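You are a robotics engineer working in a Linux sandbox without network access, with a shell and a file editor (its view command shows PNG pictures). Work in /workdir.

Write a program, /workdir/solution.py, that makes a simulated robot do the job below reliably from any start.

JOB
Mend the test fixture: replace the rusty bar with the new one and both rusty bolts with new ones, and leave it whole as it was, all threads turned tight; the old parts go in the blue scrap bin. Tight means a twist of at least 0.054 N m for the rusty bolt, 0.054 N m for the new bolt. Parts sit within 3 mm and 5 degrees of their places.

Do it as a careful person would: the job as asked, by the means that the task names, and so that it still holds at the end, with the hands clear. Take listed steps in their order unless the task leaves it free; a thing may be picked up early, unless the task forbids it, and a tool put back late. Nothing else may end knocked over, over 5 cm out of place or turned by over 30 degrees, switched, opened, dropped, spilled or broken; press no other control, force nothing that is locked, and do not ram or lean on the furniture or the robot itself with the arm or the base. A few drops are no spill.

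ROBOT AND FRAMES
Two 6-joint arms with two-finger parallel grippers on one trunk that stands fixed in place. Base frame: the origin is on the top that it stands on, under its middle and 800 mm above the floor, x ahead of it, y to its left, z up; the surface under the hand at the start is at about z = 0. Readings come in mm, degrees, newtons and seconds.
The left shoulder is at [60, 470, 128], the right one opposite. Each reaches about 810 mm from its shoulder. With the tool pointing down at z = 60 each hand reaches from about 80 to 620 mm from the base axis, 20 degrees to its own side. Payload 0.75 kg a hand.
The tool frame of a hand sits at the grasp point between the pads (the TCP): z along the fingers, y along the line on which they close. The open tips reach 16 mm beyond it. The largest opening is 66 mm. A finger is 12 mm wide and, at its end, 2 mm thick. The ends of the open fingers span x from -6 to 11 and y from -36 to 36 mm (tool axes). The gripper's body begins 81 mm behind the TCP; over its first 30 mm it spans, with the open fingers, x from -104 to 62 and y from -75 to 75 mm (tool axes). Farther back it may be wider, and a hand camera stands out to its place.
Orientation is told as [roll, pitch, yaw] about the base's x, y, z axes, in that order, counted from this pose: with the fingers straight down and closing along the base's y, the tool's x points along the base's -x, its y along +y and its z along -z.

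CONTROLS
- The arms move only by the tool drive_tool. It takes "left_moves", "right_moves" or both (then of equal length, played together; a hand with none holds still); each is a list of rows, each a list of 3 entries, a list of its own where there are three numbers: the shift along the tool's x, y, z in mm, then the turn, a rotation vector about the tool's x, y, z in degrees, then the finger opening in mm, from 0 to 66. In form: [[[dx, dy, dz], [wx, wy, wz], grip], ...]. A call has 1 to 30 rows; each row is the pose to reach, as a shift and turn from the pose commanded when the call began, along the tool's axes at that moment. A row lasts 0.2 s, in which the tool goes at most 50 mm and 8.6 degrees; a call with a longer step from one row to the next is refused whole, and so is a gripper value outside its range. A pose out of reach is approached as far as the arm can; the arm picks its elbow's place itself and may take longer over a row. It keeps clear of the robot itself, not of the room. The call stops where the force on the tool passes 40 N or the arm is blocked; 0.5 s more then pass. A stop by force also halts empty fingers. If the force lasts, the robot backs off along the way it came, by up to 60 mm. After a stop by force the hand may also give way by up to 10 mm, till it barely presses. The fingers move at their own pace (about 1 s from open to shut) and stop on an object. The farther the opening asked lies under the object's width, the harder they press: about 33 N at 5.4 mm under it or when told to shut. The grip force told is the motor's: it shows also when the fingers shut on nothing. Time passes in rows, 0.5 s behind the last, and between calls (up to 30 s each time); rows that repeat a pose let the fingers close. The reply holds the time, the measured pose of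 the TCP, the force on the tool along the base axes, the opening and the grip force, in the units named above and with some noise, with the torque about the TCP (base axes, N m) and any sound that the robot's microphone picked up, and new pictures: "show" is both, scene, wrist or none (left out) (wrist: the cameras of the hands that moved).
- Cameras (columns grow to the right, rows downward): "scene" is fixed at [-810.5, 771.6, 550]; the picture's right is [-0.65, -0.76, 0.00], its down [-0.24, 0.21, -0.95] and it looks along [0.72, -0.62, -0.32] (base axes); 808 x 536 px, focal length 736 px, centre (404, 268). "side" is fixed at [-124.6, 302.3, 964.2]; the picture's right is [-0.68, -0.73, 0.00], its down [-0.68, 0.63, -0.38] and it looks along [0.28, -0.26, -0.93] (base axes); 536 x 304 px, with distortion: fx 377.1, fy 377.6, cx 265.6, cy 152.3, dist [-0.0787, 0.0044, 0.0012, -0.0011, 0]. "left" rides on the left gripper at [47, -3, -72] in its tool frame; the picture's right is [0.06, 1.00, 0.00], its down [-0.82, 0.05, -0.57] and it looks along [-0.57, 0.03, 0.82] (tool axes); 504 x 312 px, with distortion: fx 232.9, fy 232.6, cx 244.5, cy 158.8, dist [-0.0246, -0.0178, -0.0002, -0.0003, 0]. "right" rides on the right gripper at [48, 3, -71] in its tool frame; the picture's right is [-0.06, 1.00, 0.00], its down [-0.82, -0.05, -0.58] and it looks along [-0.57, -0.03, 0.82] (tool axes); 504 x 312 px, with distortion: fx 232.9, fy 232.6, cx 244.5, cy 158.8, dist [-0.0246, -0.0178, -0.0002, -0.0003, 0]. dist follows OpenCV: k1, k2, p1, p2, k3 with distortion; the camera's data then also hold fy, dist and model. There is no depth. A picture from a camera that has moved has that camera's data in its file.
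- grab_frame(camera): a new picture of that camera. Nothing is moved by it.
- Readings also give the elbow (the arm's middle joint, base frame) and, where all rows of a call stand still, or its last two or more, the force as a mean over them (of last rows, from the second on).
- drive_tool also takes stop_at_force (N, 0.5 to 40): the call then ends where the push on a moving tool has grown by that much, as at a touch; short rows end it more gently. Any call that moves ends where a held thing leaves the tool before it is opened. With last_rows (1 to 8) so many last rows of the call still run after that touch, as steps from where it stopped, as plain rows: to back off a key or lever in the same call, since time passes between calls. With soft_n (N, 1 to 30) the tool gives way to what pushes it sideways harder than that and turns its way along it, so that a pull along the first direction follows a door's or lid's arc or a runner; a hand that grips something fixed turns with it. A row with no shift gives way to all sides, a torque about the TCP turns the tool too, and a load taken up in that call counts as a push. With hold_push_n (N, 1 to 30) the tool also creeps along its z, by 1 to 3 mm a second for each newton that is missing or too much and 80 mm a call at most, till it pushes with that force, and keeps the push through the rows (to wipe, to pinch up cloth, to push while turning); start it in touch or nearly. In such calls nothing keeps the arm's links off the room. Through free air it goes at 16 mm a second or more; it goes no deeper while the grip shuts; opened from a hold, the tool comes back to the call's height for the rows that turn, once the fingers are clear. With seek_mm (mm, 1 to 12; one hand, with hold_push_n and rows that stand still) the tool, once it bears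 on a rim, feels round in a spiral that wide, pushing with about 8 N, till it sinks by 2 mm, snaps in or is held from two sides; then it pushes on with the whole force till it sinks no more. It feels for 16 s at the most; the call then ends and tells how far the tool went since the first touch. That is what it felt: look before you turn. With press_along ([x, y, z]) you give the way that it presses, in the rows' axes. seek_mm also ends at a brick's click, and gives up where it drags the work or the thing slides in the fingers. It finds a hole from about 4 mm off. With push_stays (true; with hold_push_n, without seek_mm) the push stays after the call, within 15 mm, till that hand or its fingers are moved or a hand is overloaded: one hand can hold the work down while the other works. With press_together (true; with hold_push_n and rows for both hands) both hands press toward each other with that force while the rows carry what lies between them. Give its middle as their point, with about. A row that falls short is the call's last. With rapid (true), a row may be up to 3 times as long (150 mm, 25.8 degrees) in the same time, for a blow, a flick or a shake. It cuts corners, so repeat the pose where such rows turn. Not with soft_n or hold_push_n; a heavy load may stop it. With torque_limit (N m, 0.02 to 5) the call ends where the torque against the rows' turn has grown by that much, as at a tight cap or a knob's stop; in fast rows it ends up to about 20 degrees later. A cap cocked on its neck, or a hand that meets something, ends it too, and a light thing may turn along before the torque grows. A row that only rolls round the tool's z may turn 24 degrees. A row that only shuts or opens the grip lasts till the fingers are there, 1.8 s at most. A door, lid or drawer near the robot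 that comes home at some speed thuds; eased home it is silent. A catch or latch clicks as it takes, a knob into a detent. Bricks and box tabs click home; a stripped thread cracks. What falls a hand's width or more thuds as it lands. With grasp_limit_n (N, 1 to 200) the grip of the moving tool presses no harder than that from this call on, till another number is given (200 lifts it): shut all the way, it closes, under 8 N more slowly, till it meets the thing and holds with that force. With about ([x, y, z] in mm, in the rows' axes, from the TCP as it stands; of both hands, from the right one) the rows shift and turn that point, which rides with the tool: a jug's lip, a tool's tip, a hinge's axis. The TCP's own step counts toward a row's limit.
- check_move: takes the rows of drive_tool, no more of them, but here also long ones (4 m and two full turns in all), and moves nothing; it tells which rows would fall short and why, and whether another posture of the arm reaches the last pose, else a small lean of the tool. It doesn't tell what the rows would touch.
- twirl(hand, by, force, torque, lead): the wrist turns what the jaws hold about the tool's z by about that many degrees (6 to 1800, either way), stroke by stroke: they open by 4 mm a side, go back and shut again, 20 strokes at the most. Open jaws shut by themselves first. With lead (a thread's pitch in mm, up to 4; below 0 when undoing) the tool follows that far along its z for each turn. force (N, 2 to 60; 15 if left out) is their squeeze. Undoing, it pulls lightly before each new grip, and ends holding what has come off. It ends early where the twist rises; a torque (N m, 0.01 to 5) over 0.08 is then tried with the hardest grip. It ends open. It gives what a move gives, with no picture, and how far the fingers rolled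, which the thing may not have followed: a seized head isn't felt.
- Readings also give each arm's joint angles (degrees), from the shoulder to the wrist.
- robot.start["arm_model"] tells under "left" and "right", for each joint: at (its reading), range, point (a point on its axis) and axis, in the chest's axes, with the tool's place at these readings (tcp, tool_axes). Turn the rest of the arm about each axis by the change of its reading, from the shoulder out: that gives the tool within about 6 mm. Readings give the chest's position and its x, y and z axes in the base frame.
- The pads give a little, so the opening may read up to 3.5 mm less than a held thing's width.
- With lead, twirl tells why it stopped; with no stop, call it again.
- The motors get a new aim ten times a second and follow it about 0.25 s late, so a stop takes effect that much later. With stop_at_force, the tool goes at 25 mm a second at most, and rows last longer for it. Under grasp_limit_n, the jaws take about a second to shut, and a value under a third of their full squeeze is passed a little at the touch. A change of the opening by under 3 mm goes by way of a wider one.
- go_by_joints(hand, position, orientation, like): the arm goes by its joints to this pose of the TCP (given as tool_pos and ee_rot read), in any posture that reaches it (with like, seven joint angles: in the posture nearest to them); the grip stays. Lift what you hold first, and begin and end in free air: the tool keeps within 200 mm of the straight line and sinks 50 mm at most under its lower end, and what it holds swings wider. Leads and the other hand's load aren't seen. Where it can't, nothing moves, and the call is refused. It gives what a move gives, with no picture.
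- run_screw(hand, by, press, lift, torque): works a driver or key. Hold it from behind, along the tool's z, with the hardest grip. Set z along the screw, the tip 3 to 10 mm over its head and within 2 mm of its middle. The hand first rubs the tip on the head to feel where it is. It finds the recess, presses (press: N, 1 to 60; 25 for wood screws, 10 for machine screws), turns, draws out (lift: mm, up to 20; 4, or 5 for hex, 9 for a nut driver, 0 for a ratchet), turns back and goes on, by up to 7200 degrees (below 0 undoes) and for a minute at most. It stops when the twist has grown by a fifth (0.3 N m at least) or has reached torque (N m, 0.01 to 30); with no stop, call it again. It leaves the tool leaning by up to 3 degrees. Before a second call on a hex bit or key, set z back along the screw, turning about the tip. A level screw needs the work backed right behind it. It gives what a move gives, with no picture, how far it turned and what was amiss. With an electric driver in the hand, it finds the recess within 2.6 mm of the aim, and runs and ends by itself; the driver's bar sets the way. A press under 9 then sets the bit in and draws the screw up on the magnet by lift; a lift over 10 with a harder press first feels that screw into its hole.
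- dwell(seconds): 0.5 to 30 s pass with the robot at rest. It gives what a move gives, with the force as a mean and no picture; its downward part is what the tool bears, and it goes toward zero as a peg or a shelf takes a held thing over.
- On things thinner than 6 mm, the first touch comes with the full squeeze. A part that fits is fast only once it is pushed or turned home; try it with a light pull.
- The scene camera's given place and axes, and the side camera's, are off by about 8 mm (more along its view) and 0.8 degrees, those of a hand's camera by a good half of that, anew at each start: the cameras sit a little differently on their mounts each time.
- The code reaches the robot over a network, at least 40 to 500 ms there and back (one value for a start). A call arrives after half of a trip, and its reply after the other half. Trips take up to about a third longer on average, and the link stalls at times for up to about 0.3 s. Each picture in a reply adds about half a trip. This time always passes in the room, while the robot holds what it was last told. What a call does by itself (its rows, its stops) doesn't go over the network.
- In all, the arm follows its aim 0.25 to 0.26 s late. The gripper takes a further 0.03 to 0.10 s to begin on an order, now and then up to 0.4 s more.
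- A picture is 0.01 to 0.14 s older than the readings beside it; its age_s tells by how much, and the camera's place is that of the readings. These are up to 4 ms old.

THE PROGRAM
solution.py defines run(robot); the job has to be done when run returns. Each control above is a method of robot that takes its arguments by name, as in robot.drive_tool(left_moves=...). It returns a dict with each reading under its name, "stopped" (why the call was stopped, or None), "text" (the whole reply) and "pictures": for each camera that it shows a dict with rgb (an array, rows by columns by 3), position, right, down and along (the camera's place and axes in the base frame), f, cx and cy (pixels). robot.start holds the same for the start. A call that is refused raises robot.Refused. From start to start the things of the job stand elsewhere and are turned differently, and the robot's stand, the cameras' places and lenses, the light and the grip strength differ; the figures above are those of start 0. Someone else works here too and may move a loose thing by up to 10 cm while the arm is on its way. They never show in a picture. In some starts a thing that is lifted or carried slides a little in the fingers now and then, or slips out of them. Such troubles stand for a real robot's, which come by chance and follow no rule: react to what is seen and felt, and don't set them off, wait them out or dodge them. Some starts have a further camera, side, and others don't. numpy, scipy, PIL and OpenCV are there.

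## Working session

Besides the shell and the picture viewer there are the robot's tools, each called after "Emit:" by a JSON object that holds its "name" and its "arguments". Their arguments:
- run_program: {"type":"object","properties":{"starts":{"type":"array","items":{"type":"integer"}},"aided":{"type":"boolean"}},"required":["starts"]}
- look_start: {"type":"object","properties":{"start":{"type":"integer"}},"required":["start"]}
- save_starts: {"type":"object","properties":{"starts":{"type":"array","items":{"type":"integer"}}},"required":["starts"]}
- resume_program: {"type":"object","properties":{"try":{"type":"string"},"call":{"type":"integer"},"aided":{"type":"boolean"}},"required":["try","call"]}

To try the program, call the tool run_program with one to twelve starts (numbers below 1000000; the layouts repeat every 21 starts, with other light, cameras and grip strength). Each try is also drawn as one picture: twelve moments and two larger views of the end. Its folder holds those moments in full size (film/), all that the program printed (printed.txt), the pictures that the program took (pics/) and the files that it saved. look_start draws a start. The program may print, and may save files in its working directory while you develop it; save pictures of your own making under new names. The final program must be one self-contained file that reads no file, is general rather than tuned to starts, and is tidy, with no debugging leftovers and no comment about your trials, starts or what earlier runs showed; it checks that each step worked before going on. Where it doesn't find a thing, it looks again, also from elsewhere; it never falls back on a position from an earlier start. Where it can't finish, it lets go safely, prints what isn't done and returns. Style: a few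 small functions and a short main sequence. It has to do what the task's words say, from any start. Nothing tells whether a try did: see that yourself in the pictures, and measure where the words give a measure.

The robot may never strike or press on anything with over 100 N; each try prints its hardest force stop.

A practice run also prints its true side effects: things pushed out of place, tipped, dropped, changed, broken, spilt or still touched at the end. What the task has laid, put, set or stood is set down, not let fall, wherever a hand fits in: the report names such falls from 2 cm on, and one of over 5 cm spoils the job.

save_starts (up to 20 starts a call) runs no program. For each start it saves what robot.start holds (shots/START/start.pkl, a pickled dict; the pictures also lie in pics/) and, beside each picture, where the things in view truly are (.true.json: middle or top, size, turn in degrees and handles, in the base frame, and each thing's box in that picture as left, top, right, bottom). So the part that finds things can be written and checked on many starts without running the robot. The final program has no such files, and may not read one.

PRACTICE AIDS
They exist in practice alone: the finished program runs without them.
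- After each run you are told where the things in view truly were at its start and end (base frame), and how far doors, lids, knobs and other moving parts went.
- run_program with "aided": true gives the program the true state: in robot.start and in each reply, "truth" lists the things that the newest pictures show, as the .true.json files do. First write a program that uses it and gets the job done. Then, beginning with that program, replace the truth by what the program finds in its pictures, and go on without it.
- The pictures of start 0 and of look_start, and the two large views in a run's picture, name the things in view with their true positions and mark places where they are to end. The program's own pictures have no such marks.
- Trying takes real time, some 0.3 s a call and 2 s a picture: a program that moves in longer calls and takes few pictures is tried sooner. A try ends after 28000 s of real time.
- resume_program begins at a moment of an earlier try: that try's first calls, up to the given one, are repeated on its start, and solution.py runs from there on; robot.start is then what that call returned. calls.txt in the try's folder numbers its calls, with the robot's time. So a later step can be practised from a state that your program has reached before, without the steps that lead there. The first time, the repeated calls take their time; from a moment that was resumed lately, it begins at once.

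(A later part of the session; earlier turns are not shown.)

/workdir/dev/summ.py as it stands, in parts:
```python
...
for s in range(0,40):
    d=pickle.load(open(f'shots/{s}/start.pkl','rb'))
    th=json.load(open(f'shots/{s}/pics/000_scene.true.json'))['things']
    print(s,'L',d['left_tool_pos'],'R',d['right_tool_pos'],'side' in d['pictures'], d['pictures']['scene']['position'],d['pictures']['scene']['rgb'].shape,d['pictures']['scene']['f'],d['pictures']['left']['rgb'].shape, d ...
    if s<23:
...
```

```bash
cd /workdir; cat > dev/mont.py <<'E'
import pickle,numpy as np,cv2,sys
def montage(ims,cols):
    h=max(i.shape[0] for i in ims); w=max(i.shape[1] for i in ims)
    rows=(len(ims)+cols-1)//cols
    M=np.zeros((rows*h,cols*w,3),np.uint8)
    for k,i in enumerate(ims):
        r,c=divmod(k,cols); M[r*h:r*h+i.shape[0],c*w:c*w+i.shape[1]]=i
    return M
if __name__=='__main__':
    cam=sys.argv[1]; ss=[int(x) for x in sys.argv[3:]]
    ims=[]
    for s in ss:
        d=pickle.load(open(f'shots/{s}/start.pkl','rb'))
        im=np.ascontiguousarray(d['pictures'][cam]['rgb'][...,::-1]); cv2.putText(im,str(s),(5,20),0,0.7,(0,0,255),2); ims.append(im)
    cv2.imwrite('tmp/m.png',montage(ims,int(sys.argv[2])))
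E
python3 dev/mont.py scene 2 1 2 3 4; cp tmp/m.png tmp/m1.png;  python3 dev/mont.py side 3 0 1 2 3 4 5 6 7 8 9 10 11
```

```text
(no output)
```

View /workdir/tmp/m1.png

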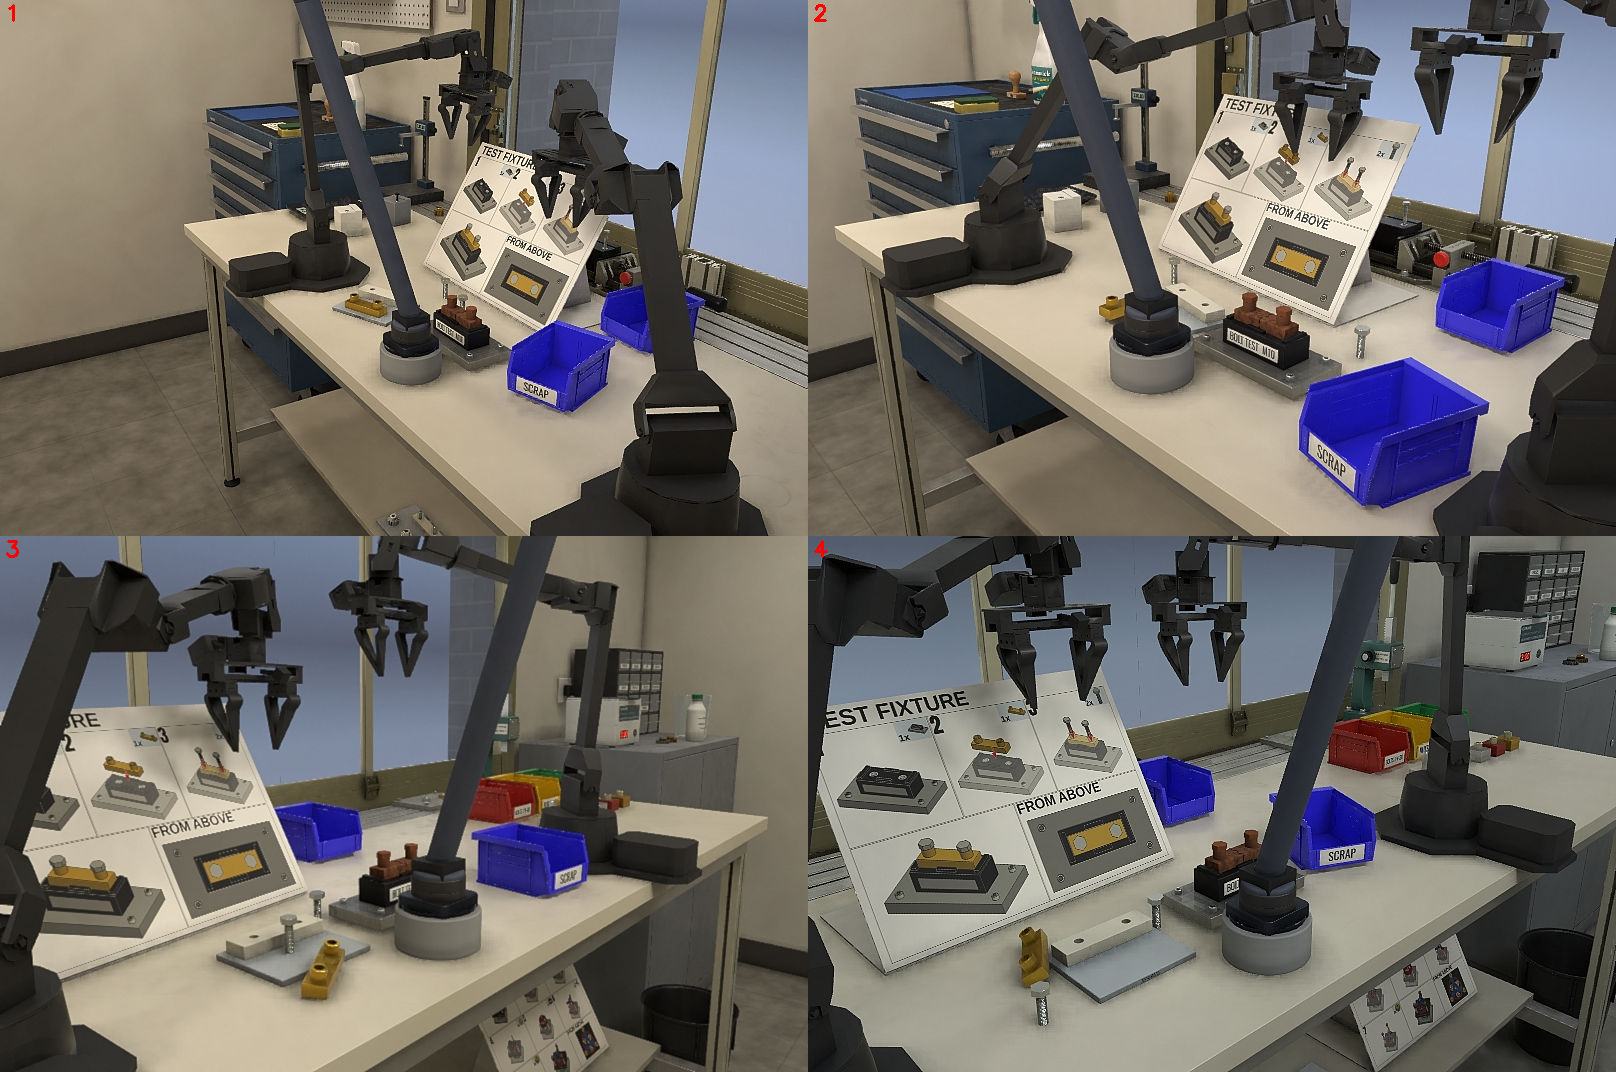

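View /workdir/tmp/m.png

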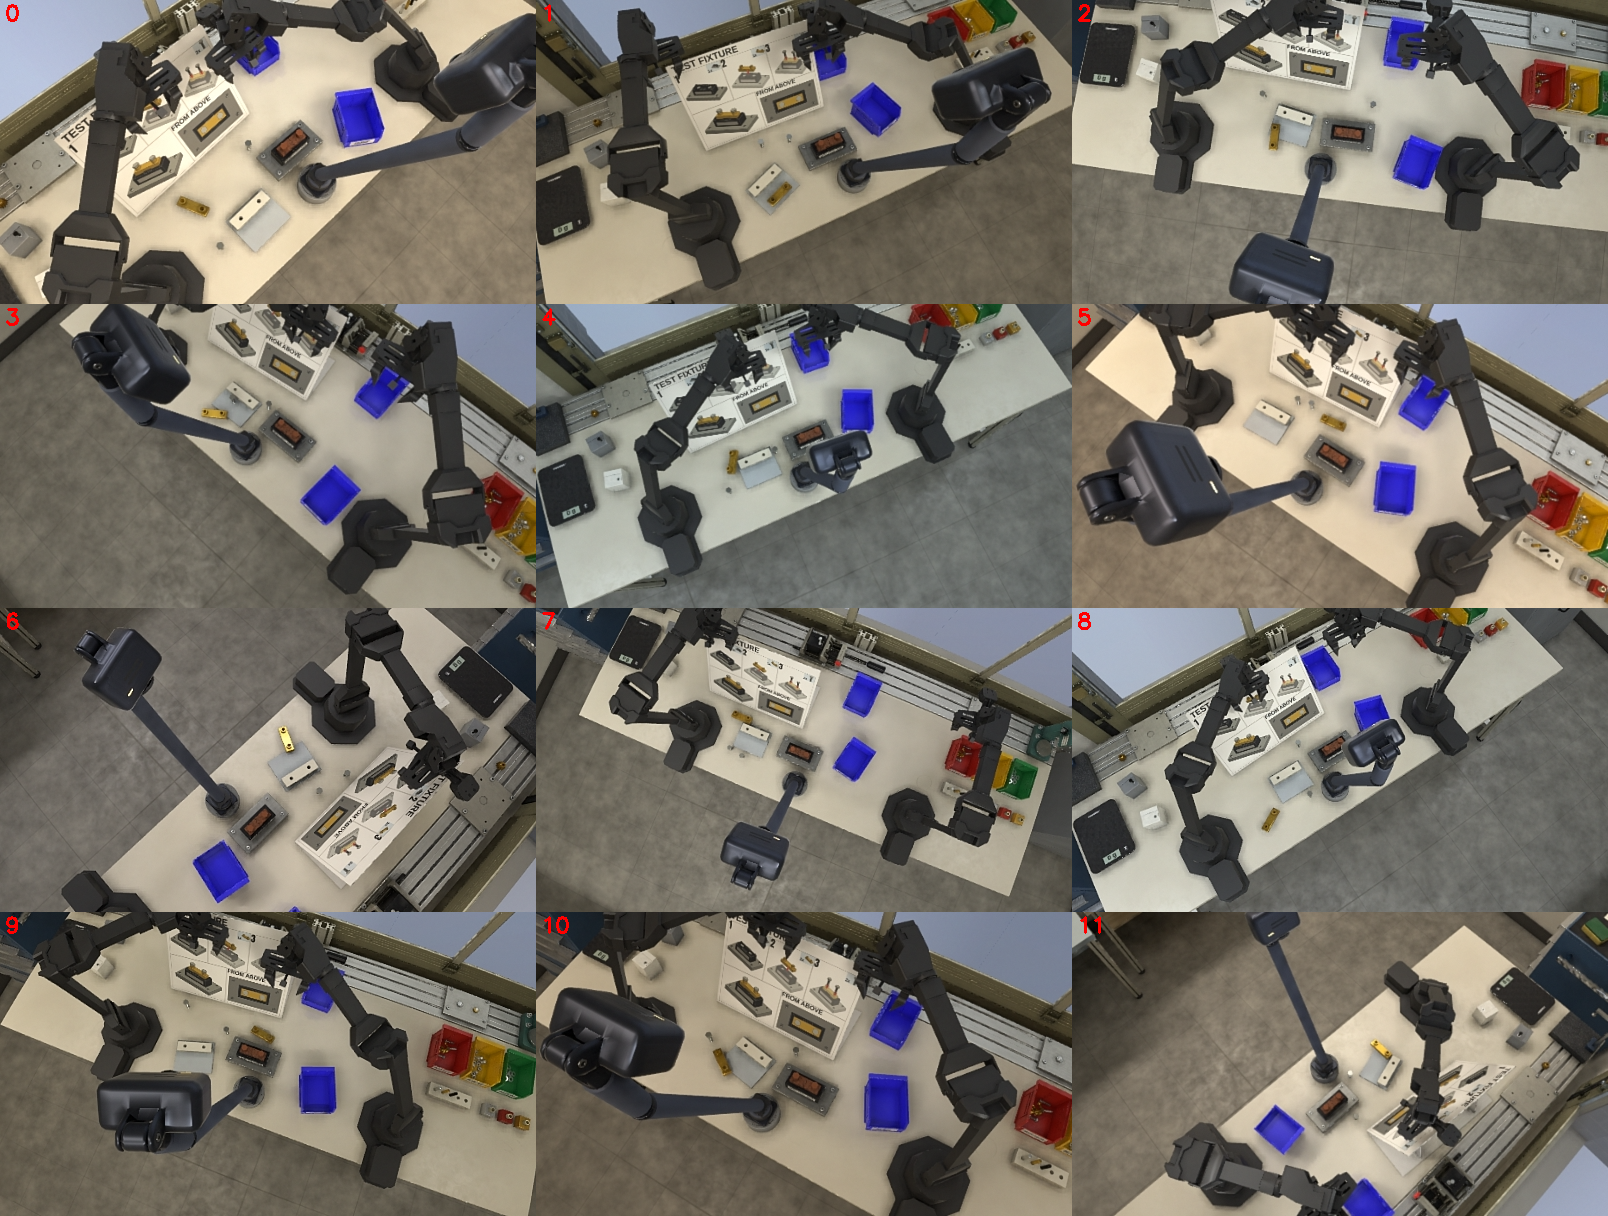

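```bash
cd /workdir; cat > dev/crop.py <<'E'
import pickle,numpy as np,cv2,sys,json
sys.path.insert(0,'dev')
from mont import montage
name=sys.argv[1]; cam=sys.argv[2]; R=int(sys.argv[3]); Z=int(sys.argv[4]); cols=int(sys.argv[5])
ims=[]
for s in [int(x) for x in sys.argv[6:]]:
    d=pickle.load(open(f'shots/{s}/start.pkl','rb'))
    im=np.ascontiguousarray(d['pictures'][cam]['rgb'][...,::-1])
    th=json.load(open(f'shots/{s}/pics/000_{cam}.true.json'))['things']
    for t in th:
        if t['name']==name and 'box' in t:
            b=t['box']; c=((b[0]+b[2])/2,(b[1]+b[3])/2)
            p=cv2.getRectSubPix(im,(2*R,2*R),c); p=cv2.resize(p,None,fx=Z,fy=Z,interpolation=cv2.INTER_CUBIC)
            cv2.putText(p,str(s),(5,20),0,0.7,(0,0,255),2); ims.append(p)
cv2.imwrite('tmp/m.png',montage(ims,cols))
E
python3 dev/crop.py "rusty bar" scene 50 5 3 2 5 9 16 19 20; cp tmp/m.png tmp/m1.png; python3 dev/crop.py "new bar" scene 50 4 4 0 3 4 10 14 15 25 26 29 36 35 31
```

```text
(no output)
```

View /workdir/tmp/m1.png

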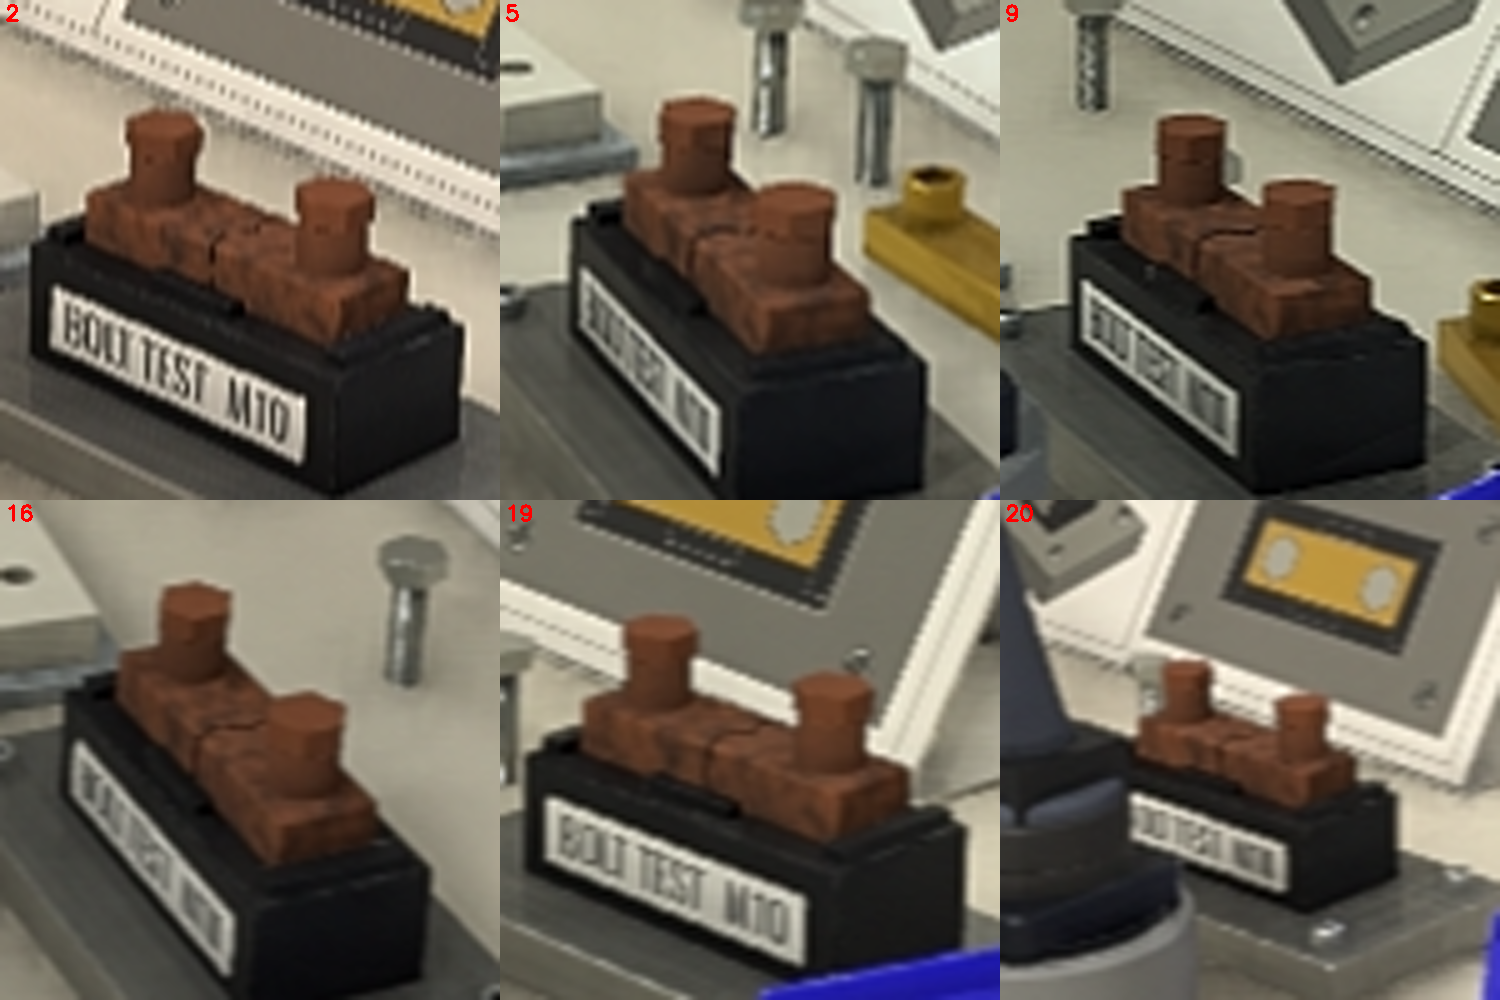

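View /workdir/tmp/m.png

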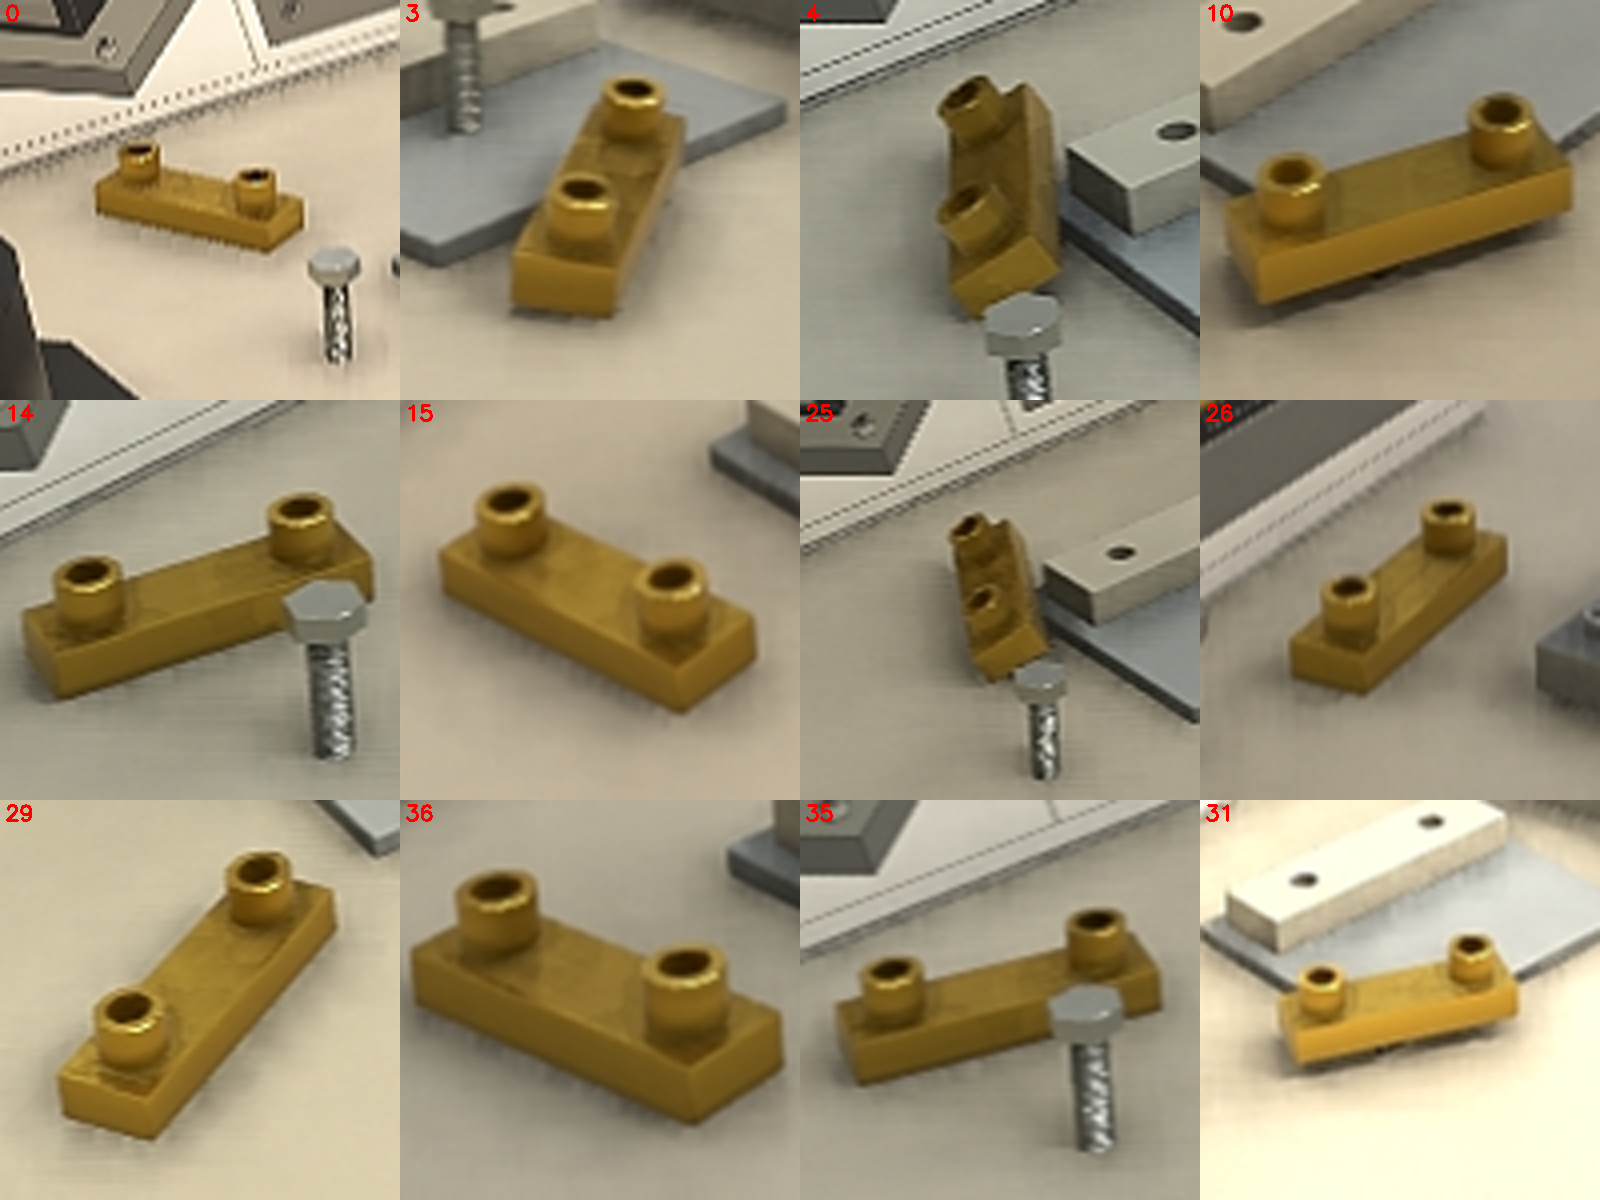

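```bash
cd /workdir; cat > dev/base.py <<'E'
import numpy as np, cv2, pickle, time
from scipy.spatial.transform import Rotation as Rot
R0=np.diag([-1.,1.,-1.])
def rmat(rpy): return Rot.from_euler('xyz',rpy,degrees=True).as_matrix()@R0
class Dev:
    def __init__(s,robot):
        s.r=robot; s.last=robot.start; s.log=[]; s.grip={'left':66,'right':66}
    def pose(s,h): return np.array(s.last[h+'_tool_pos']),rmat(s.last[h+'_ee_rot'])
    def call(s,name,tag='',**k):
        o=getattr(s.r,name)(**k); s.log.append((name,tag,k,o))
        if 'left_tool_pos' in o: s.last=o
        return o
    def go(s,h,p,rpy,grip=None,step=30,hold=1,tag='',**k):
        P,R=s.pose(h); Rt=rmat(rpy) if np.shape(rpy)==(3,) else rpy
        if grip is not None: s.grip[h]=grip
        d=R.T@(np.array(p,float)-P); w=Rot.from_matrix(R.T@Rt).as_rotvec(degrees=True)
        n=int(max(1,np.ceil(np.linalg.norm(d)/step),np.ceil(np.linalg.norm(w)/8)))
        rows=[[list(d*i/n),list(w*i/n),s.grip[h]] for i in range(1,n+1)]
        rows+=[rows[-1]]*min(hold,30-n)
        o=s.call('drive_tool',tag,**{h+'_moves':rows},**k)
        print(tag,h,'want',np.round(p,1),rpy if np.shape(rpy)==(3,) else '','got',o[h+'_tool_pos'],o[h+'_ee_rot'],'F',o[h+'_contact_force'],o['stopped'],'t',o['t'])
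        return o
    def rel(s,h,d,w=(0,0,0),grip=None,n=1,hold=1,tag='',**k):
        P,R=s.pose(h)
        if grip is not None: s.grip[h]=grip
        dd=R.T@np.array(d,float); ww=R.T@np.array(w,float)
        rows=[[list(dd*i/n),list(ww*i/n),s.grip[h]] for i in range(1,n+1)]; rows+=[rows[-1]]*hold
        o=s.call('drive_tool',tag,**{h+'_moves':rows},**k)
        print(tag,h,'rel',d,w,'moved',np.round(s.pose(h)[0]-P,1),o[h+'_tool_pos'],o[h+'_ee_rot'],'F',o[h+'_contact_force'],'open',o[h+'_opening'],o['stopped'],'t',o['t'])
        return o
    def save(s): pickle.dump((s.r.start,s.log),open('log.pkl','wb'))
E
cat > dev/e1.py <<'E'
def run(robot):
    D=Dev(robot)
    T=robot.start['truth']; print(type(T), str(T)[:300])
    th=T['things'] if isinstance(T,dict) else T
    fx=[t for t in th if t['name']=='test fixture'][0]['centre']; y=fx[1]
    try:
        D.go('right',[200,y-120,250],[0,0,60],show='wrist')
        D.go('right',[120,y-60,220],[0,0,90],show='both')
        for p,r in [([120,y-60,160],[0,0,90]),([120,y-40,130],[0,0,90]),([120,y-28,110],[0,0,90]),([120,y+0,130],[0,0,90]),([120,y+28,110],[0,0,90]),([150,y-40,130],[0,0,120]),([100,y-40,130],[0,0,60]),([100,y-20,130],[0,0,30]),([100,y,130],[0,0,0]),([100,y+20,130],[0,0,-45]),([120,y+40,130],[0,0,-90]),([120,y,150],[0,0,0]),([120,y-40,130],[0,0,90]),([120,y-20,130],[-20,0,90]),([120,y-20,130],[0,20,90]),([120,y-20,130],[0,-20,90]),([120,y-40,130],[0,0,90])]:
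            D.go('right',p,r,show='wrist')
        for d in [(1,0,0)]*6+[(-1,0,0)]*8+[(0,1,0)]*6+[(0,-1,0)]*8+[(0,0,1)]*8+[(0,0,-1)]*8:
            D.rel('right',d)
        for g in (40,20,0,66): D.rel('right',(0,0,0),grip=g,hold=3,show='wrist')
        print(D.last['text'])
    finally: D.save()
E
cat dev/base.py dev/e1.py > solution.py
```

```text
(no output)
```

Emit:
{"name": "run_program", "arguments": {"starts": [0], "aided": true}}

```text
start 0: the program ran to its end; ended at 89 s after 67 calls; force stops 0; side effects: none; picture: runs/004_start0/film.png
truly, at the start (base frame, mm): new bar middle [176.0, 276.0, 13.0], turned -154.0 degrees; new bolt middle [202.0, 59.0, 20.0], turned 3.0 degrees; new bolt middle [45.0, 290.0, 20.0], turned 25.0 degrees; rusty bar middle [120.0, -20.0, 63.0], turned -90.0 degrees; rusty bolt middle [120.0, 8.0, 63.0], turned -90.0 degrees; rusty bolt middle [120.0, -48.0, 63.0], turned -90.0 degrees; blue scrap bin top [55.0, -216.0, 3.0], turned -123.0 degrees; fixture leaflet middle [364.0, 201.0, 133.0], turned -86.0 degrees; test fixture middle [120.0, -20.0, 27.0], turned -90.0 degrees; vise release button middle [515.0, -23.0, 48.0], slid to -0.0 (shut 0.0, open 6.0); parts bin middle [432.0, -161.0, 38.0], turned -92.0 degrees; vise jaw middle [564.0, 46.0, 33.0], slid to 61.6 (shut 0.0, open 97.0); test block middle [563.0, 91.0, 43.0], turned -90.0 degrees; vise handle middle [564.0, -136.0, 47.0], turned to 0.0 degrees (shut 0.0, open 360.0); blue scrap bin middle [55.0, -216.0, 38.0], turned -123.0 degrees; spares board middle [37.0, 173.0, 12.0], turned -88.0 degrees
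truly, at the end (base frame, mm): new bar middle [176.0, 276.0, 13.0], turned -154.0 degrees; new bolt middle [202.0, 59.0, 20.0], turned 3.0 degrees; new bolt middle [45.0, 290.0, 20.0], turned 25.0 degrees; rusty bar middle [120.0, -20.0, 63.0], turned -90.0 degrees; rusty bolt middle [120.0, 8.0, 63.0], turned -90.0 degrees; rusty bolt middle [120.0, -48.0, 63.0], turned -90.0 degrees; blue scrap bin top [55.0, -216.0, 3.0], turned -123.0 degrees; test fixture middle [120.0, -20.0, 27.0], turned -90.0 degrees; blue scrap bin middle [55.0, -216.0, 38.0], turned -123.0 degrees; fixture leaflet middle [364.0, 201.0, 133.0], turned -86.0 degrees; spares board middle [37.0, 173.0, 12.0], turned -88.0 degrees; parts bin middle [432.0, -161.0, 38.0], turned -92.0 degrees; vise release button middle [515.0, -23.0, 48.0], slid to -0.0 (shut 0.0, open 6.0); test block middle [563.0, 91.0, 43.0], turned -90.0 degrees; vise jaw middle [564.0, 46.0, 33.0], slid to 61.6 (shut 0.0, open 97.0)
truly, parts that move: vise release button slides from 0 (shut) to 6 (open) mm: -0 at the start, -0 to -0 on the way, -0 at the end; vise jaw slides from 0 (shut) to 97 (open) mm: 61.6 at the start, 61.6 to 61.6 on the way, 61.6 at the end; vise handle turns from 0 (shut) to 360 (open) degrees: 0 at the start, 0 to 0 on the way, 0 at the end
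ed [0.1 0.2 0.4] [118.0, -64.9, 132.7] [0.1, 0.5, 90.0] F [0.6, 2.0, -3.0] open 66.3 None t 73.0
 right rel (0, 0, -1) (0, 0, 0) moved [0.1 0.1 0.7] [118.1, -64.8, 133.4] [0.0, 0.5, 90.0] F [1.2, 2.0, -4.0] open 66.3 None t 74.0
 right rel (0, 0, -1) (0, 0, 0) moved [0.  0.1 0.3] [118.1, -64.7, 133.7] [0.0, 0.4, 90.0] F [-0.5, 3.3, -2.5] open 66.3 None t 75.1
 right rel (0, 0, -1) (0, 0, 0) moved [0.1 0.1 0.2] [118.2, -64.6, 133.9] [0.0, 0.4, 90.0] F [0.8, 2.4, -1.3] open 66.3 None t 76.1
 right rel (0, 0, -1) (0, 0, 0) moved [-0.1  0.3  0. ] [118.1, -64.3, 133.9] [0.0, 0.2, 90.0] F [0.9, 2.9, -0.9] open 66.3 None t 77.1
 right rel (0, 0, -1) (0, 0, 0) moved [0.1 0.5 0.2] [118.2, -63.8, 134.1] [0.0, 0.0, 90.0] F [0.3, 4.3, -0.3] open 66.3 None t 78.2
 right rel (0, 0, -1) (0, 0, 0) moved [0.3 1.5 0. ] [118.5, -62.3, 134.1] [-0.1, -0.3, 90.0] F [0.7, 5.3, 0.5] open 66.3 None t 79.2
 right rel (0, 0, -1) (0, 0, 0) moved [ 0.  -0.1 -0.1] [118.5, -62.4, 134.0] [-0.1, -0.3, 90.0] F [0.8, 5.8, 1.0] open 66.3 None t 80.2
 right rel (0, 0, -1) (0, 0, 0) moved [ 0.2  0.2 -0.6] [118.7, -62.2, 133.4] [-0.1, -0.5, 90.0] F [1.1, 6.3, 1.0] open 66.3 None t 81.3
 right rel (0, 0, 0) (0, 0, 0) moved [ 0.1 -0.1 -0.3] [118.8, -62.3, 133.1] [0.1, -0.6, 89.9] F [0.6, 7.0, 2.0] open 39.9 None t 83.1
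 right rel (0, 0, 0) (0, 0, 0) moved [ 0.  -0.1 -0.1] [118.8, -62.4, 133.0] [0.1, -0.5, 89.9] F [0.0, 3.5, 0.3] open 19.8 None t 84.8
 right rel (0, 0, 0) (0, 0, 0) moved [ 0.  -0.3  0.1] [118.8, -62.7, 133.1] [0.1, -0.5, 89.9] F [0.3, -0.2, -1.1] open 0.1 None t 86.5
 right rel (0, 0, 0) (0, 0, 0) moved [-0.2  0.1 -0.1] [118.6, -62.6, 133.0] [0.0, -0.6, 89.8] F [0.3, 3.7, 0.3] open 65.8 None t 88.8
t: 88.8
left_tool_pos: [273.2, 224.8, 304.6]
left_ee_rot: [0.6, 0.4, 0.0]
left_contact_force: [-1.5, -0.3, 1.8]
left_mean force: [0.15, 0.05, 0.15]
left_torque: [0.0, 0.0, 0.03]
left_opening: 65.9
left_grasp_force: 0.1
left_joint angles: [49.0, -4.4, 0.0, 80.3, -0.1, 104.8, 49.0]
left_elbow: [85.8, 441.7, 432.3]
right_tool_pos: [118.6, -62.6, 133.0]
right_ee_rot: [0.0, -0.6, 89.8]
right_contact_force: [0.3, 3.7, 0.3]
right_mean force: [0.55, 3.27, 0.35]
right_torque: [-0.14, -0.04, 0.01]
right_opening: 65.8
right_grasp_force: 0.0
right_joint angles: [81.8, 11.8, 0.0, 93.0, 0.1, 74.7, -8.1]
right_elbow: [77.5, -348.7, 409.3]
right joints allow a turn about the tool's z of: [180.0, -160.0]
chest position: [-0.2, -0.1, 128.0]
chest axes: [[1.0, 0.0, 0.0], [0.0, 1.0, 0.0], [0.0, 0.0, 1.0]]
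```

```bash
cd /workdir; ls runs/004_start0 runs/004_start0/pics | head -30; head -c 9000 runs/004_start0/printed.txt | cut -c1-190; head -5 runs/004_start0/calls.txt
```

```text
runs/004_start0:
calls.txt
film
film.png
log.pkl
pics
printed.txt
solution.py

runs/004_start0/pics:
000_left.json
000_left.png
000_right.json
000_right.png
000_scene.json
000_scene.png
000_side.json
000_side.png
001_right.json
001_right.png
002_right.json
002_right.png
002_scene.json
002_scene.png
003_right.json
003_right.png
004_right.json
004_right.png
005_right.json
005_right.png
<class 'list'> [{'name': 'new bar', 'centre': [176.0, 276.0, 13.0], 'size': [84.0, 26.0, 26.0], 'yaw': -154.0, 'tilt': 0, 'foot_top_z': [0.0, 26.0]}, {'name': 'new bolt', 'centre': [202.0, 5
 right want [ 200. -140.  250.] [0, 0, 60] got [200.8, -139.2, 247.5] [-0.1, 0.2, 59.6] F [2.5, 7.6, 3.9] None t 2.4
 right want [120. -80. 220.] [0, 0, 90] got [118.6, -85.3, 224.0] [-0.3, -0.2, 90.1] F [-0.7, -4.8, -2.6] None t 4.1
 right want [120. -80. 160.] [0, 0, 90] got [120.5, -75.6, 164.8] [-0.5, -1.0, 90.1] F [-0.1, 0.8, 3.4] None t 5.7
 right want [120. -60. 130.] [0, 0, 90] got [120.8, -62.2, 127.2] [-0.1, 0.8, 90.1] F [-0.6, -3.4, 0.5] None t 7.0
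 right want [120. -48. 110.] [0, 0, 90] got [119.4, -49.8, 108.2] [0.5, 0.4, 90.0] F [0.5, -7.8, -1.3] None t 8.0
 right want [120. -20. 130.] [0, 0, 90] got [119.5, -19.2, 130.3] [0.1, -0.5, 90.0] F [-1.7, -8.8, -1.5] None t 9.3
 right want [120.   8. 110.] [0, 0, 90] got [119.0, 8.0, 109.0] [0.0, 0.2, 90.1] F [-2.2, -9.1, -2.1] None t 10.6
 right want [150. -60. 130.] [0, 0, 120] got [149.9, -57.1, 124.6] [0.5, 0.7, 119.8] F [2.3, 9.5, 1.0] None t 12.3
 right want [100. -60. 130.] [0, 0, 60] got [101.7, -60.3, 129.5] [-0.1, -0.3, 60.2] F [1.5, 9.6, 0.7] None t 14.7
 right want [100. -40. 130.] [0, 0, 30] got [99.8, -43.5, 136.5] [0.6, -0.6, 30.3] F [0.0, -7.2, -1.6] None t 16.4
 right want [100. -20. 130.] [0, 0, 0] got [99.2, -20.5, 129.7] [0.0, 0.2, 0.1] F [-0.3, -8.0, -1.1] None t 18.1
 right want [100.   0. 130.] [0, 0, -45] got [101.2, 0.2, 130.8] [-0.1, -0.2, -45.2] F [-0.8, -9.9, -2.1] None t 20.2
 right want [120.  20. 130.] [0, 0, -90] got [118.0, 21.2, 129.4] [0.1, -0.1, -90.0] F [-1.2, -10.0, -2.9] None t 22.3
 right want [120. -20. 150.] [0, 0, 0] got [120.3, -16.8, 141.7] [-0.7, 0.1, -0.4] F [1.5, 10.3, 0.1] None t 25.6
 right want [120. -60. 130.] [0, 0, 90] got [119.9, -60.5, 131.3] [0.1, -0.2, 90.1] F [0.8, 9.6, 0.7] None t 28.9
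 right want [120. -40. 130.] [-20, 0, 90] got [119.3, -43.6, 136.3] [-19.8, -0.9, 90.1] F [-0.3, -8.3, -1.5] None t 30.4
 right want [120. -40. 130.] [0, 20, 90] got [121.8, -39.4, 130.2] [-0.5, 20.0, 89.9] F [-1.2, -10.1, -2.3] None t 32.0
 right want [120. -40. 130.] [0, -20, 90] got [118.6, -37.6, 124.1] [0.3, -19.0, 89.7] F [1.7, 8.7, 0.0] None t 34.1
 right want [120. -60. 130.] [0, 0, 90] got [121.5, -63.2, 135.0] [0.0, -0.9, 89.8] F [-0.5, -7.5, -2.1] None t 35.6
 right rel (1, 0, 0) (0, 0, 0) moved [0.1 0.1 0.1] [121.6, -63.1, 135.1] [-0.1, -0.9, 89.9] F [-0.9, -7.3, -0.9] open 66.3 None t 36.7
 right rel (1, 0, 0) (0, 0, 0) moved [0.1 0.2 0. ] [121.7, -62.9, 135.1] [-0.1, -0.9, 89.9] F [-1.2, -9.1, -1.6] open 66.3 None t 37.7
 right rel (1, 0, 0) (0, 0, 0) moved [-0.2  0.2  0.7] [121.5, -62.7, 135.8] [-0.1, -0.9, 89.9] F [-1.5, -7.5, -2.5] open 66.3 None t 38.7
 right rel (1, 0, 0) (0, 0, 0) moved [ 1.3  0.3 -0.2] [122.8, -62.4, 135.6] [-0.1, -0.9, 89.9] F [-0.4, -7.7, -1.6] open 66.3 None t 39.8
 right rel (1, 0, 0) (0, 0, 0) moved [1.1 0.1 0. ] [123.9, -62.3, 135.6] [-0.1, -0.9, 90.0] F [-1.5, -5.2, -1.2] open 66.3 None t 40.8
 right rel (1, 0, 0) (0, 0, 0) moved [1.  0.  0.3] [124.9, -62.3, 135.9] [-0.1, -0.9, 90.0] F [-1.9, -6.5, -1.4] open 66.3 None t 41.8
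 right rel (-1, 0, 0) (0, 0, 0) moved [0.2 0.1 0. ] [125.1, -62.2, 135.9] [-0.1, -0.9, 90.0] F [-1.0, -4.8, -1.2] open 66.3 None t 42.9
 right rel (-1, 0, 0) (0, 0, 0) moved [0.1 0.1 0.1] [125.2, -62.1, 136.0] [-0.1, -0.9, 90.0] F [-1.1, -5.3, -0.2] open 66.3 None t 43.9
 right rel (-1, 0, 0) (0, 0, 0) moved [0. 0. 0.] [125.2, -62.1, 136.0] [-0.1, -0.9, 90.0] F [-0.3, -2.6, -0.3] open 66.3 None t 45.0
 right rel (-1, 0, 0) (0, 0, 0) moved [-1.6  0.4 -0.2] [123.6, -61.7, 135.8] [-0.1, -0.9, 90.0] F [-0.8, -1.9, 0.4] open 66.3 None t 46.1
 right rel (-1, 0, 0) (0, 0, 0) moved [-1.4  0.3 -0.1] [122.2, -61.4, 135.7] [-0.1, -0.9, 90.0] F [0.4, -1.9, 1.2] open 66.3 None t 47.1
 right rel (-1, 0, 0) (0, 0, 0) moved [-0.3  0.  -0.1] [121.9, -61.4, 135.6] [-0.1, -0.9, 90.0] F [-0.3, 1.1, 1.1] open 66.3 None t 48.1
 right rel (-1, 0, 0) (0, 0, 0) moved [-1.2 -0.1 -0.1] [120.7, -61.5, 135.5] [-0.1, -0.9, 90.0] F [-0.1, -1.8, 0.1] open 66.3 None t 49.1
 right rel (-1, 0, 0) (0, 0, 0) moved [-0.4  0.1  0. ] [120.3, -61.4, 135.5] [-0.1, -0.9, 90.0] F [0.0, -1.3, 0.8] open 66.3 None t 50.2
 right rel (0, 1, 0) (0, 0, 0) moved [-1.4  0.5  0.3] [118.9, -60.9, 135.8] [-0.1, -0.9, 90.0] F [-0.5, -3.2, 0.0] open 66.3 None t 51.2
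 right rel (0, 1, 0) (0, 0, 0) moved [0.  0.1 0. ] [118.9, -60.8, 135.8] [-0.1, -0.9, 90.0] F [-1.6, -6.7, -1.9] open 66.3 None t 52.2
 right rel (0, 1, 0) (0, 0, 0) moved [ 0.2  1.  -0.6] [119.1, -59.8, 135.2] [-0.1, -0.8, 90.0] F [0.3, -7.7, -1.6] open 66.3 None t 53.3
 right rel (0, 1, 0) (0, 0, 0) moved [ 0.   0.2 -0.3] [119.1, -59.6, 134.9] [-0.1, -0.8, 90.0] F [-0.9, -8.3, -1.4] open 66.3 None t 54.5
 right rel (0, 1, 0) (0, 0, 0) moved [0.1 0.9 0.3] [119.2, -58.7, 135.2] [-0.1, -0.8, 90.0] F [-1.0, -7.5, -2.2] open 66.3 None t 55.5
 right rel (0, 1, 0) (0, 0, 0) moved [ 0.   1.7 -0.7] [119.2, -57.0, 134.5] [-0.1, -0.8, 90.0] F [-0.9, -6.8, -3.2] open 66.3 None t 56.5
 right rel (0, -1, 0) (0, 0, 0) moved [0.  0.1 0.1] [119.2, -56.9, 134.6] [-0.1, -0.8, 90.0] F [0.0, -2.0, -1.3] open 66.3 None t 57.5
 right rel (0, -1, 0) (0, 0, 0) moved [0. 0. 0.] [119.2, -56.9, 134.6] [-0.1, -0.8, 90.0] F [-0.8, 1.6, 0.4] open 66.3 None t 58.6
 right rel (0, -1, 0) (0, 0, 0) moved [-0.1 -0.1  0. ] [119.1, -57.0, 134.6] [-0.1, -0.7, 90.0] F [0.9, 4.8, 0.3] open 66.3 None t 59.6
 right rel (0, -1, 0) (0, 0, 0) moved [-0.1 -0.7 -0.4] [119.0, -57.7, 134.2] [-0.1, -0.6, 90.0] F [0.9, 5.8, 1.5] open 66.3 None t 60.7
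 right rel (0, -1, 0) (0, 0, 0) moved [ 0.  -1.3 -1.5] [119.0, -59.0, 132.7] [-0.1, -0.4, 90.0] F [1.0, 6.9, 1.8] open 66.3 None t 61.7
 right rel (0, -1, 0) (0, 0, 0) moved [-0.5 -0.6 -1. ] [118.5, -59.6, 131.7] [0.0, -0.2, 90.0] F [1.2, 8.1, 1.1] open 66.3 None t 62.7
 right rel (0, -1, 0) (0, 0, 0) moved [-0.1 -1.2 -1. ] [118.4, -60.8, 130.7] [0.0, -0.1, 90.0] F [0.4, 7.6, 0.8] open 66.3 None t 63.8
 right rel (0, -1, 0) (0, 0, 0) moved [ 0.  -1.1 -0.8] [118.4, -61.9, 129.9] [0.0, 0.0, 90.0] F [1.9, 9.3, 0.1] open 66.3 None t 64.8
 right rel (0, 0, 1) (0, 0, 0) moved [ 0.  -0.1  0. ] [118.4, -62.0, 129.9] [0.0, 0.0, 90.0] F [1.0, 9.5, -0.5] open 66.3 None t 65.8
 right rel (0, 0, 1) (0, 0, 0) moved [ 0.  -0.1  0.2] [118.4, -62.1, 130.1] [0.0, 0.0, 90.0] F [0.2, 7.5, -1.3] open 66.3 None t 66.9
 right rel (0, 0, 1) (0, 0, 0) moved [-0.1 -0.2  0.3] [118.3, -62.3, 130.4] [0.0, 0.0, 90.0] F [0.5, 6.6, -1.9] open 66.3 None t 67.9
 right rel (0, 0, 1) (0, 0, 0) moved [-0.1 -1.1  0.4] [118.2, -63.4, 130.8] [0.0, 0.2, 90.0] F [0.2, 5.7, -3.0] open 66.3 None t 68.9
 right rel (0, 0, 1) (0, 0, 0) moved [ 0.  -0.5  0.3] [118.2, -63.9, 131.1] [0.0, 0.3, 90.0] F [0.3, 2.5, -3.6] open 66.3 None t 69.9
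 right rel (0, 0, 1) (0, 0, 0) moved [ 0.  -0.6  0.4] [118.2, -64.5, 131.5] [0.1, 0.5, 90.0] F [0.3, 2.5, -3.9] open 66.3 None t 71.0
 right rel (0, 0, 1) (0, 0, 0) moved [-0.3 -0.6  0.8] [117.9, -65.1, 132.3] [0.1, 0.6, 90.0] F [0.5, 1.5, -4.0] open 66.3 None t 72.0
 right rel (0, 0, 1) (0, 0, 0) moved [0.1 0.2 0.4] [118.0, -64.9, 132.7] [0.1, 0.5, 90.0] F [0.6, 2.0, -3.0] open 66.3 None t 73.0
 right rel (0, 0, -1) (0, 0, 0) moved [0.1 0.1 0.7] [118.1, -64.8, 133.4] [0.0, 0.5, 90.0] F [1.2, 2.0, -4.0] open 66.3 None t 74.0
 right rel (0, 0, -1) (0, 0, 0) moved [0.  0.1 0.3] [118.1, -64.7, 133.7] [0.0, 0.4, 90.0] F [-0.5, 3.3, -2.5] open 66.3 None t 75.1
 right rel (0, 0, -1) (0, 0, 0) moved [0.1 0.1 0.2] [118.2, -64.6, 133.9] [0.0, 0.4, 90.0] F [0.8, 2.4, -1.3] open 66.3 None t 76.1
 right rel (0, 0, -1) (0, 0, 0) moved [-0.1  0.3  0. ] [118.1, -64.3, 133.9] [0.0, 0.2, 90.0] F [0.9, 2.9, -0.9] open 66.3 None t 77.1
 right rel (0, 0, -1) (0, 0, 0) moved [0.1 0.5 0.2] [118.2, -63.8, 134.1] [0.0, 0.0, 90.0] F [0.3, 4.3, -0.3] open 66.3 None t 78.2
 right rel (0, 0, -1) (0, 0, 0) moved [0.3 1.5 0. ] [118.5, -62.3, 134.1] [-0.1, -0.3, 90.0] F [0.7, 5.3, 0.5] open 66.3 None t 79.2
 right rel (0, 0, -1) (0, 0, 0) moved [ 0.  -0.1 -0.1] [118.5, -62.4, 134.0] [-0.1, -0.3, 90.0] F [0.8, 5.8, 1.0] open 66.3 None t 80.2
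 right rel (0, 0, -1) (0, 0, 0) moved [ 0.2  0.2 -0.6] [118.7, -62.2, 133.4] [-0.1, -0.5, 90.0] F [1.1, 6.3, 1.0] open 66.3 None t 81.3
 right rel (0, 0, 0) (0, 0, 0) moved [ 0.1 -0.1 -0.3] [118.8, -62.3, 133.1] [0.1, -0.6, 89.9] F [0.6, 7.0, 2.0] open 39.9 None t 83.1
 right rel (0, 0, 0) (0, 0, 0) moved [ 0.  -0.1 -0.1] [118.8, -62.4, 133.0] [0.1, -0.5, 89.9] F [0.0, 3.5, 0.3] open 19.8 None t 84.8
 right rel (0, 0, 0) (0, 0, 0) moved [ 0.  -0.3  0.1] [118.8, -62.7, 133.1] [0.1, -0.5, 89.9] F [0.3, -0.2, -1.1] open 0.1 None t 86.5
 right rel (0, 0, 0) (0, 0, 0) moved [-0.2  0.1 -0.1] [118.6, -62.6, 133.0] [0.0, -0.6, 89.8] F [0.3, 3.7, 0.3] open 65.8 None t 88
1 2.4 s drive_tool
2 4.1 s drive_tool
3 5.7 s drive_tool
4 7.0 s drive_tool
5 8.0 s drive_tool
```

View /workdir/runs/004_start0/film.png

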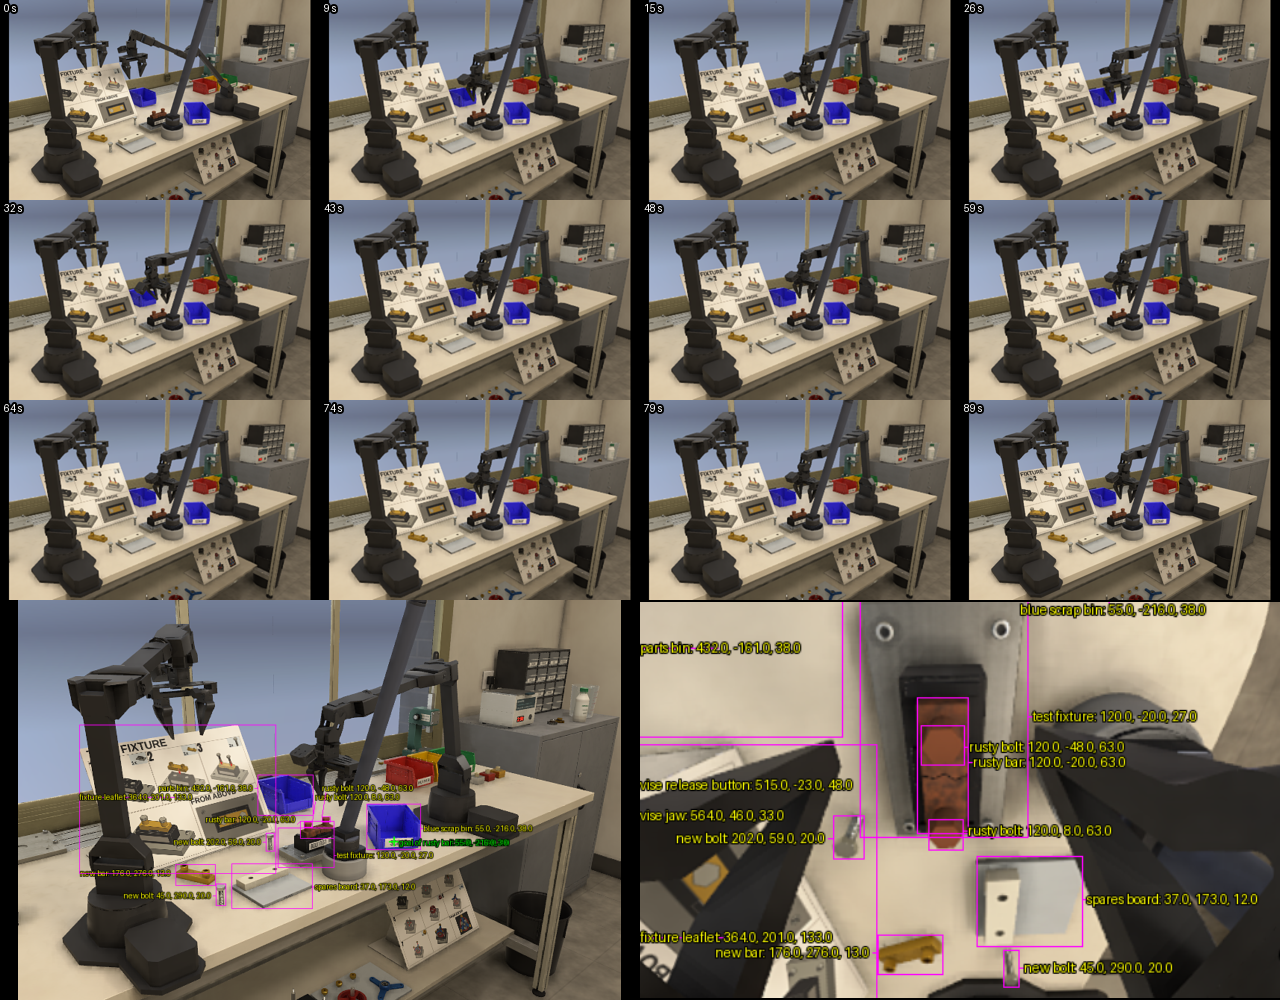

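```bash
cd /workdir; cat > dev/mp.py <<'E'
import sys,cv2,glob,os
sys.path.insert(0,'dev')
from mont import montage
run=sys.argv[1]; cols=int(sys.argv[2]); Z=float(sys.argv[3]); ims=[]
for n in sys.argv[4:]:
    f=glob.glob(f'{run}/pics/{n}*.png') or glob.glob(f'{run}/{n}')
    for g in sorted(f):
        im=cv2.imread(g); im=cv2.resize(im,None,fx=Z,fy=Z,interpolation=cv2.INTER_CUBIC if Z>1 else cv2.INTER_AREA); cv2.putText(im,os.path.basename(g)[:-4],(5,15),0,0.5,(0,0,255),1); ims.append(im)
cv2.imwrite('tmp/m.png',montage(ims,cols))
E
python3 dev/mp.py runs/004_start0 3 1 002_r 003_r 004_r 005_r 007_r 008_r 011_r 013_r 016_r 020_r 021_r 022_r; ls runs/004_start0/pics | tail -8
```

```text
078_right.json
078_right.png
079_right.json
079_right.png
081_right.json
081_right.png
082_right.json
082_right.png
```

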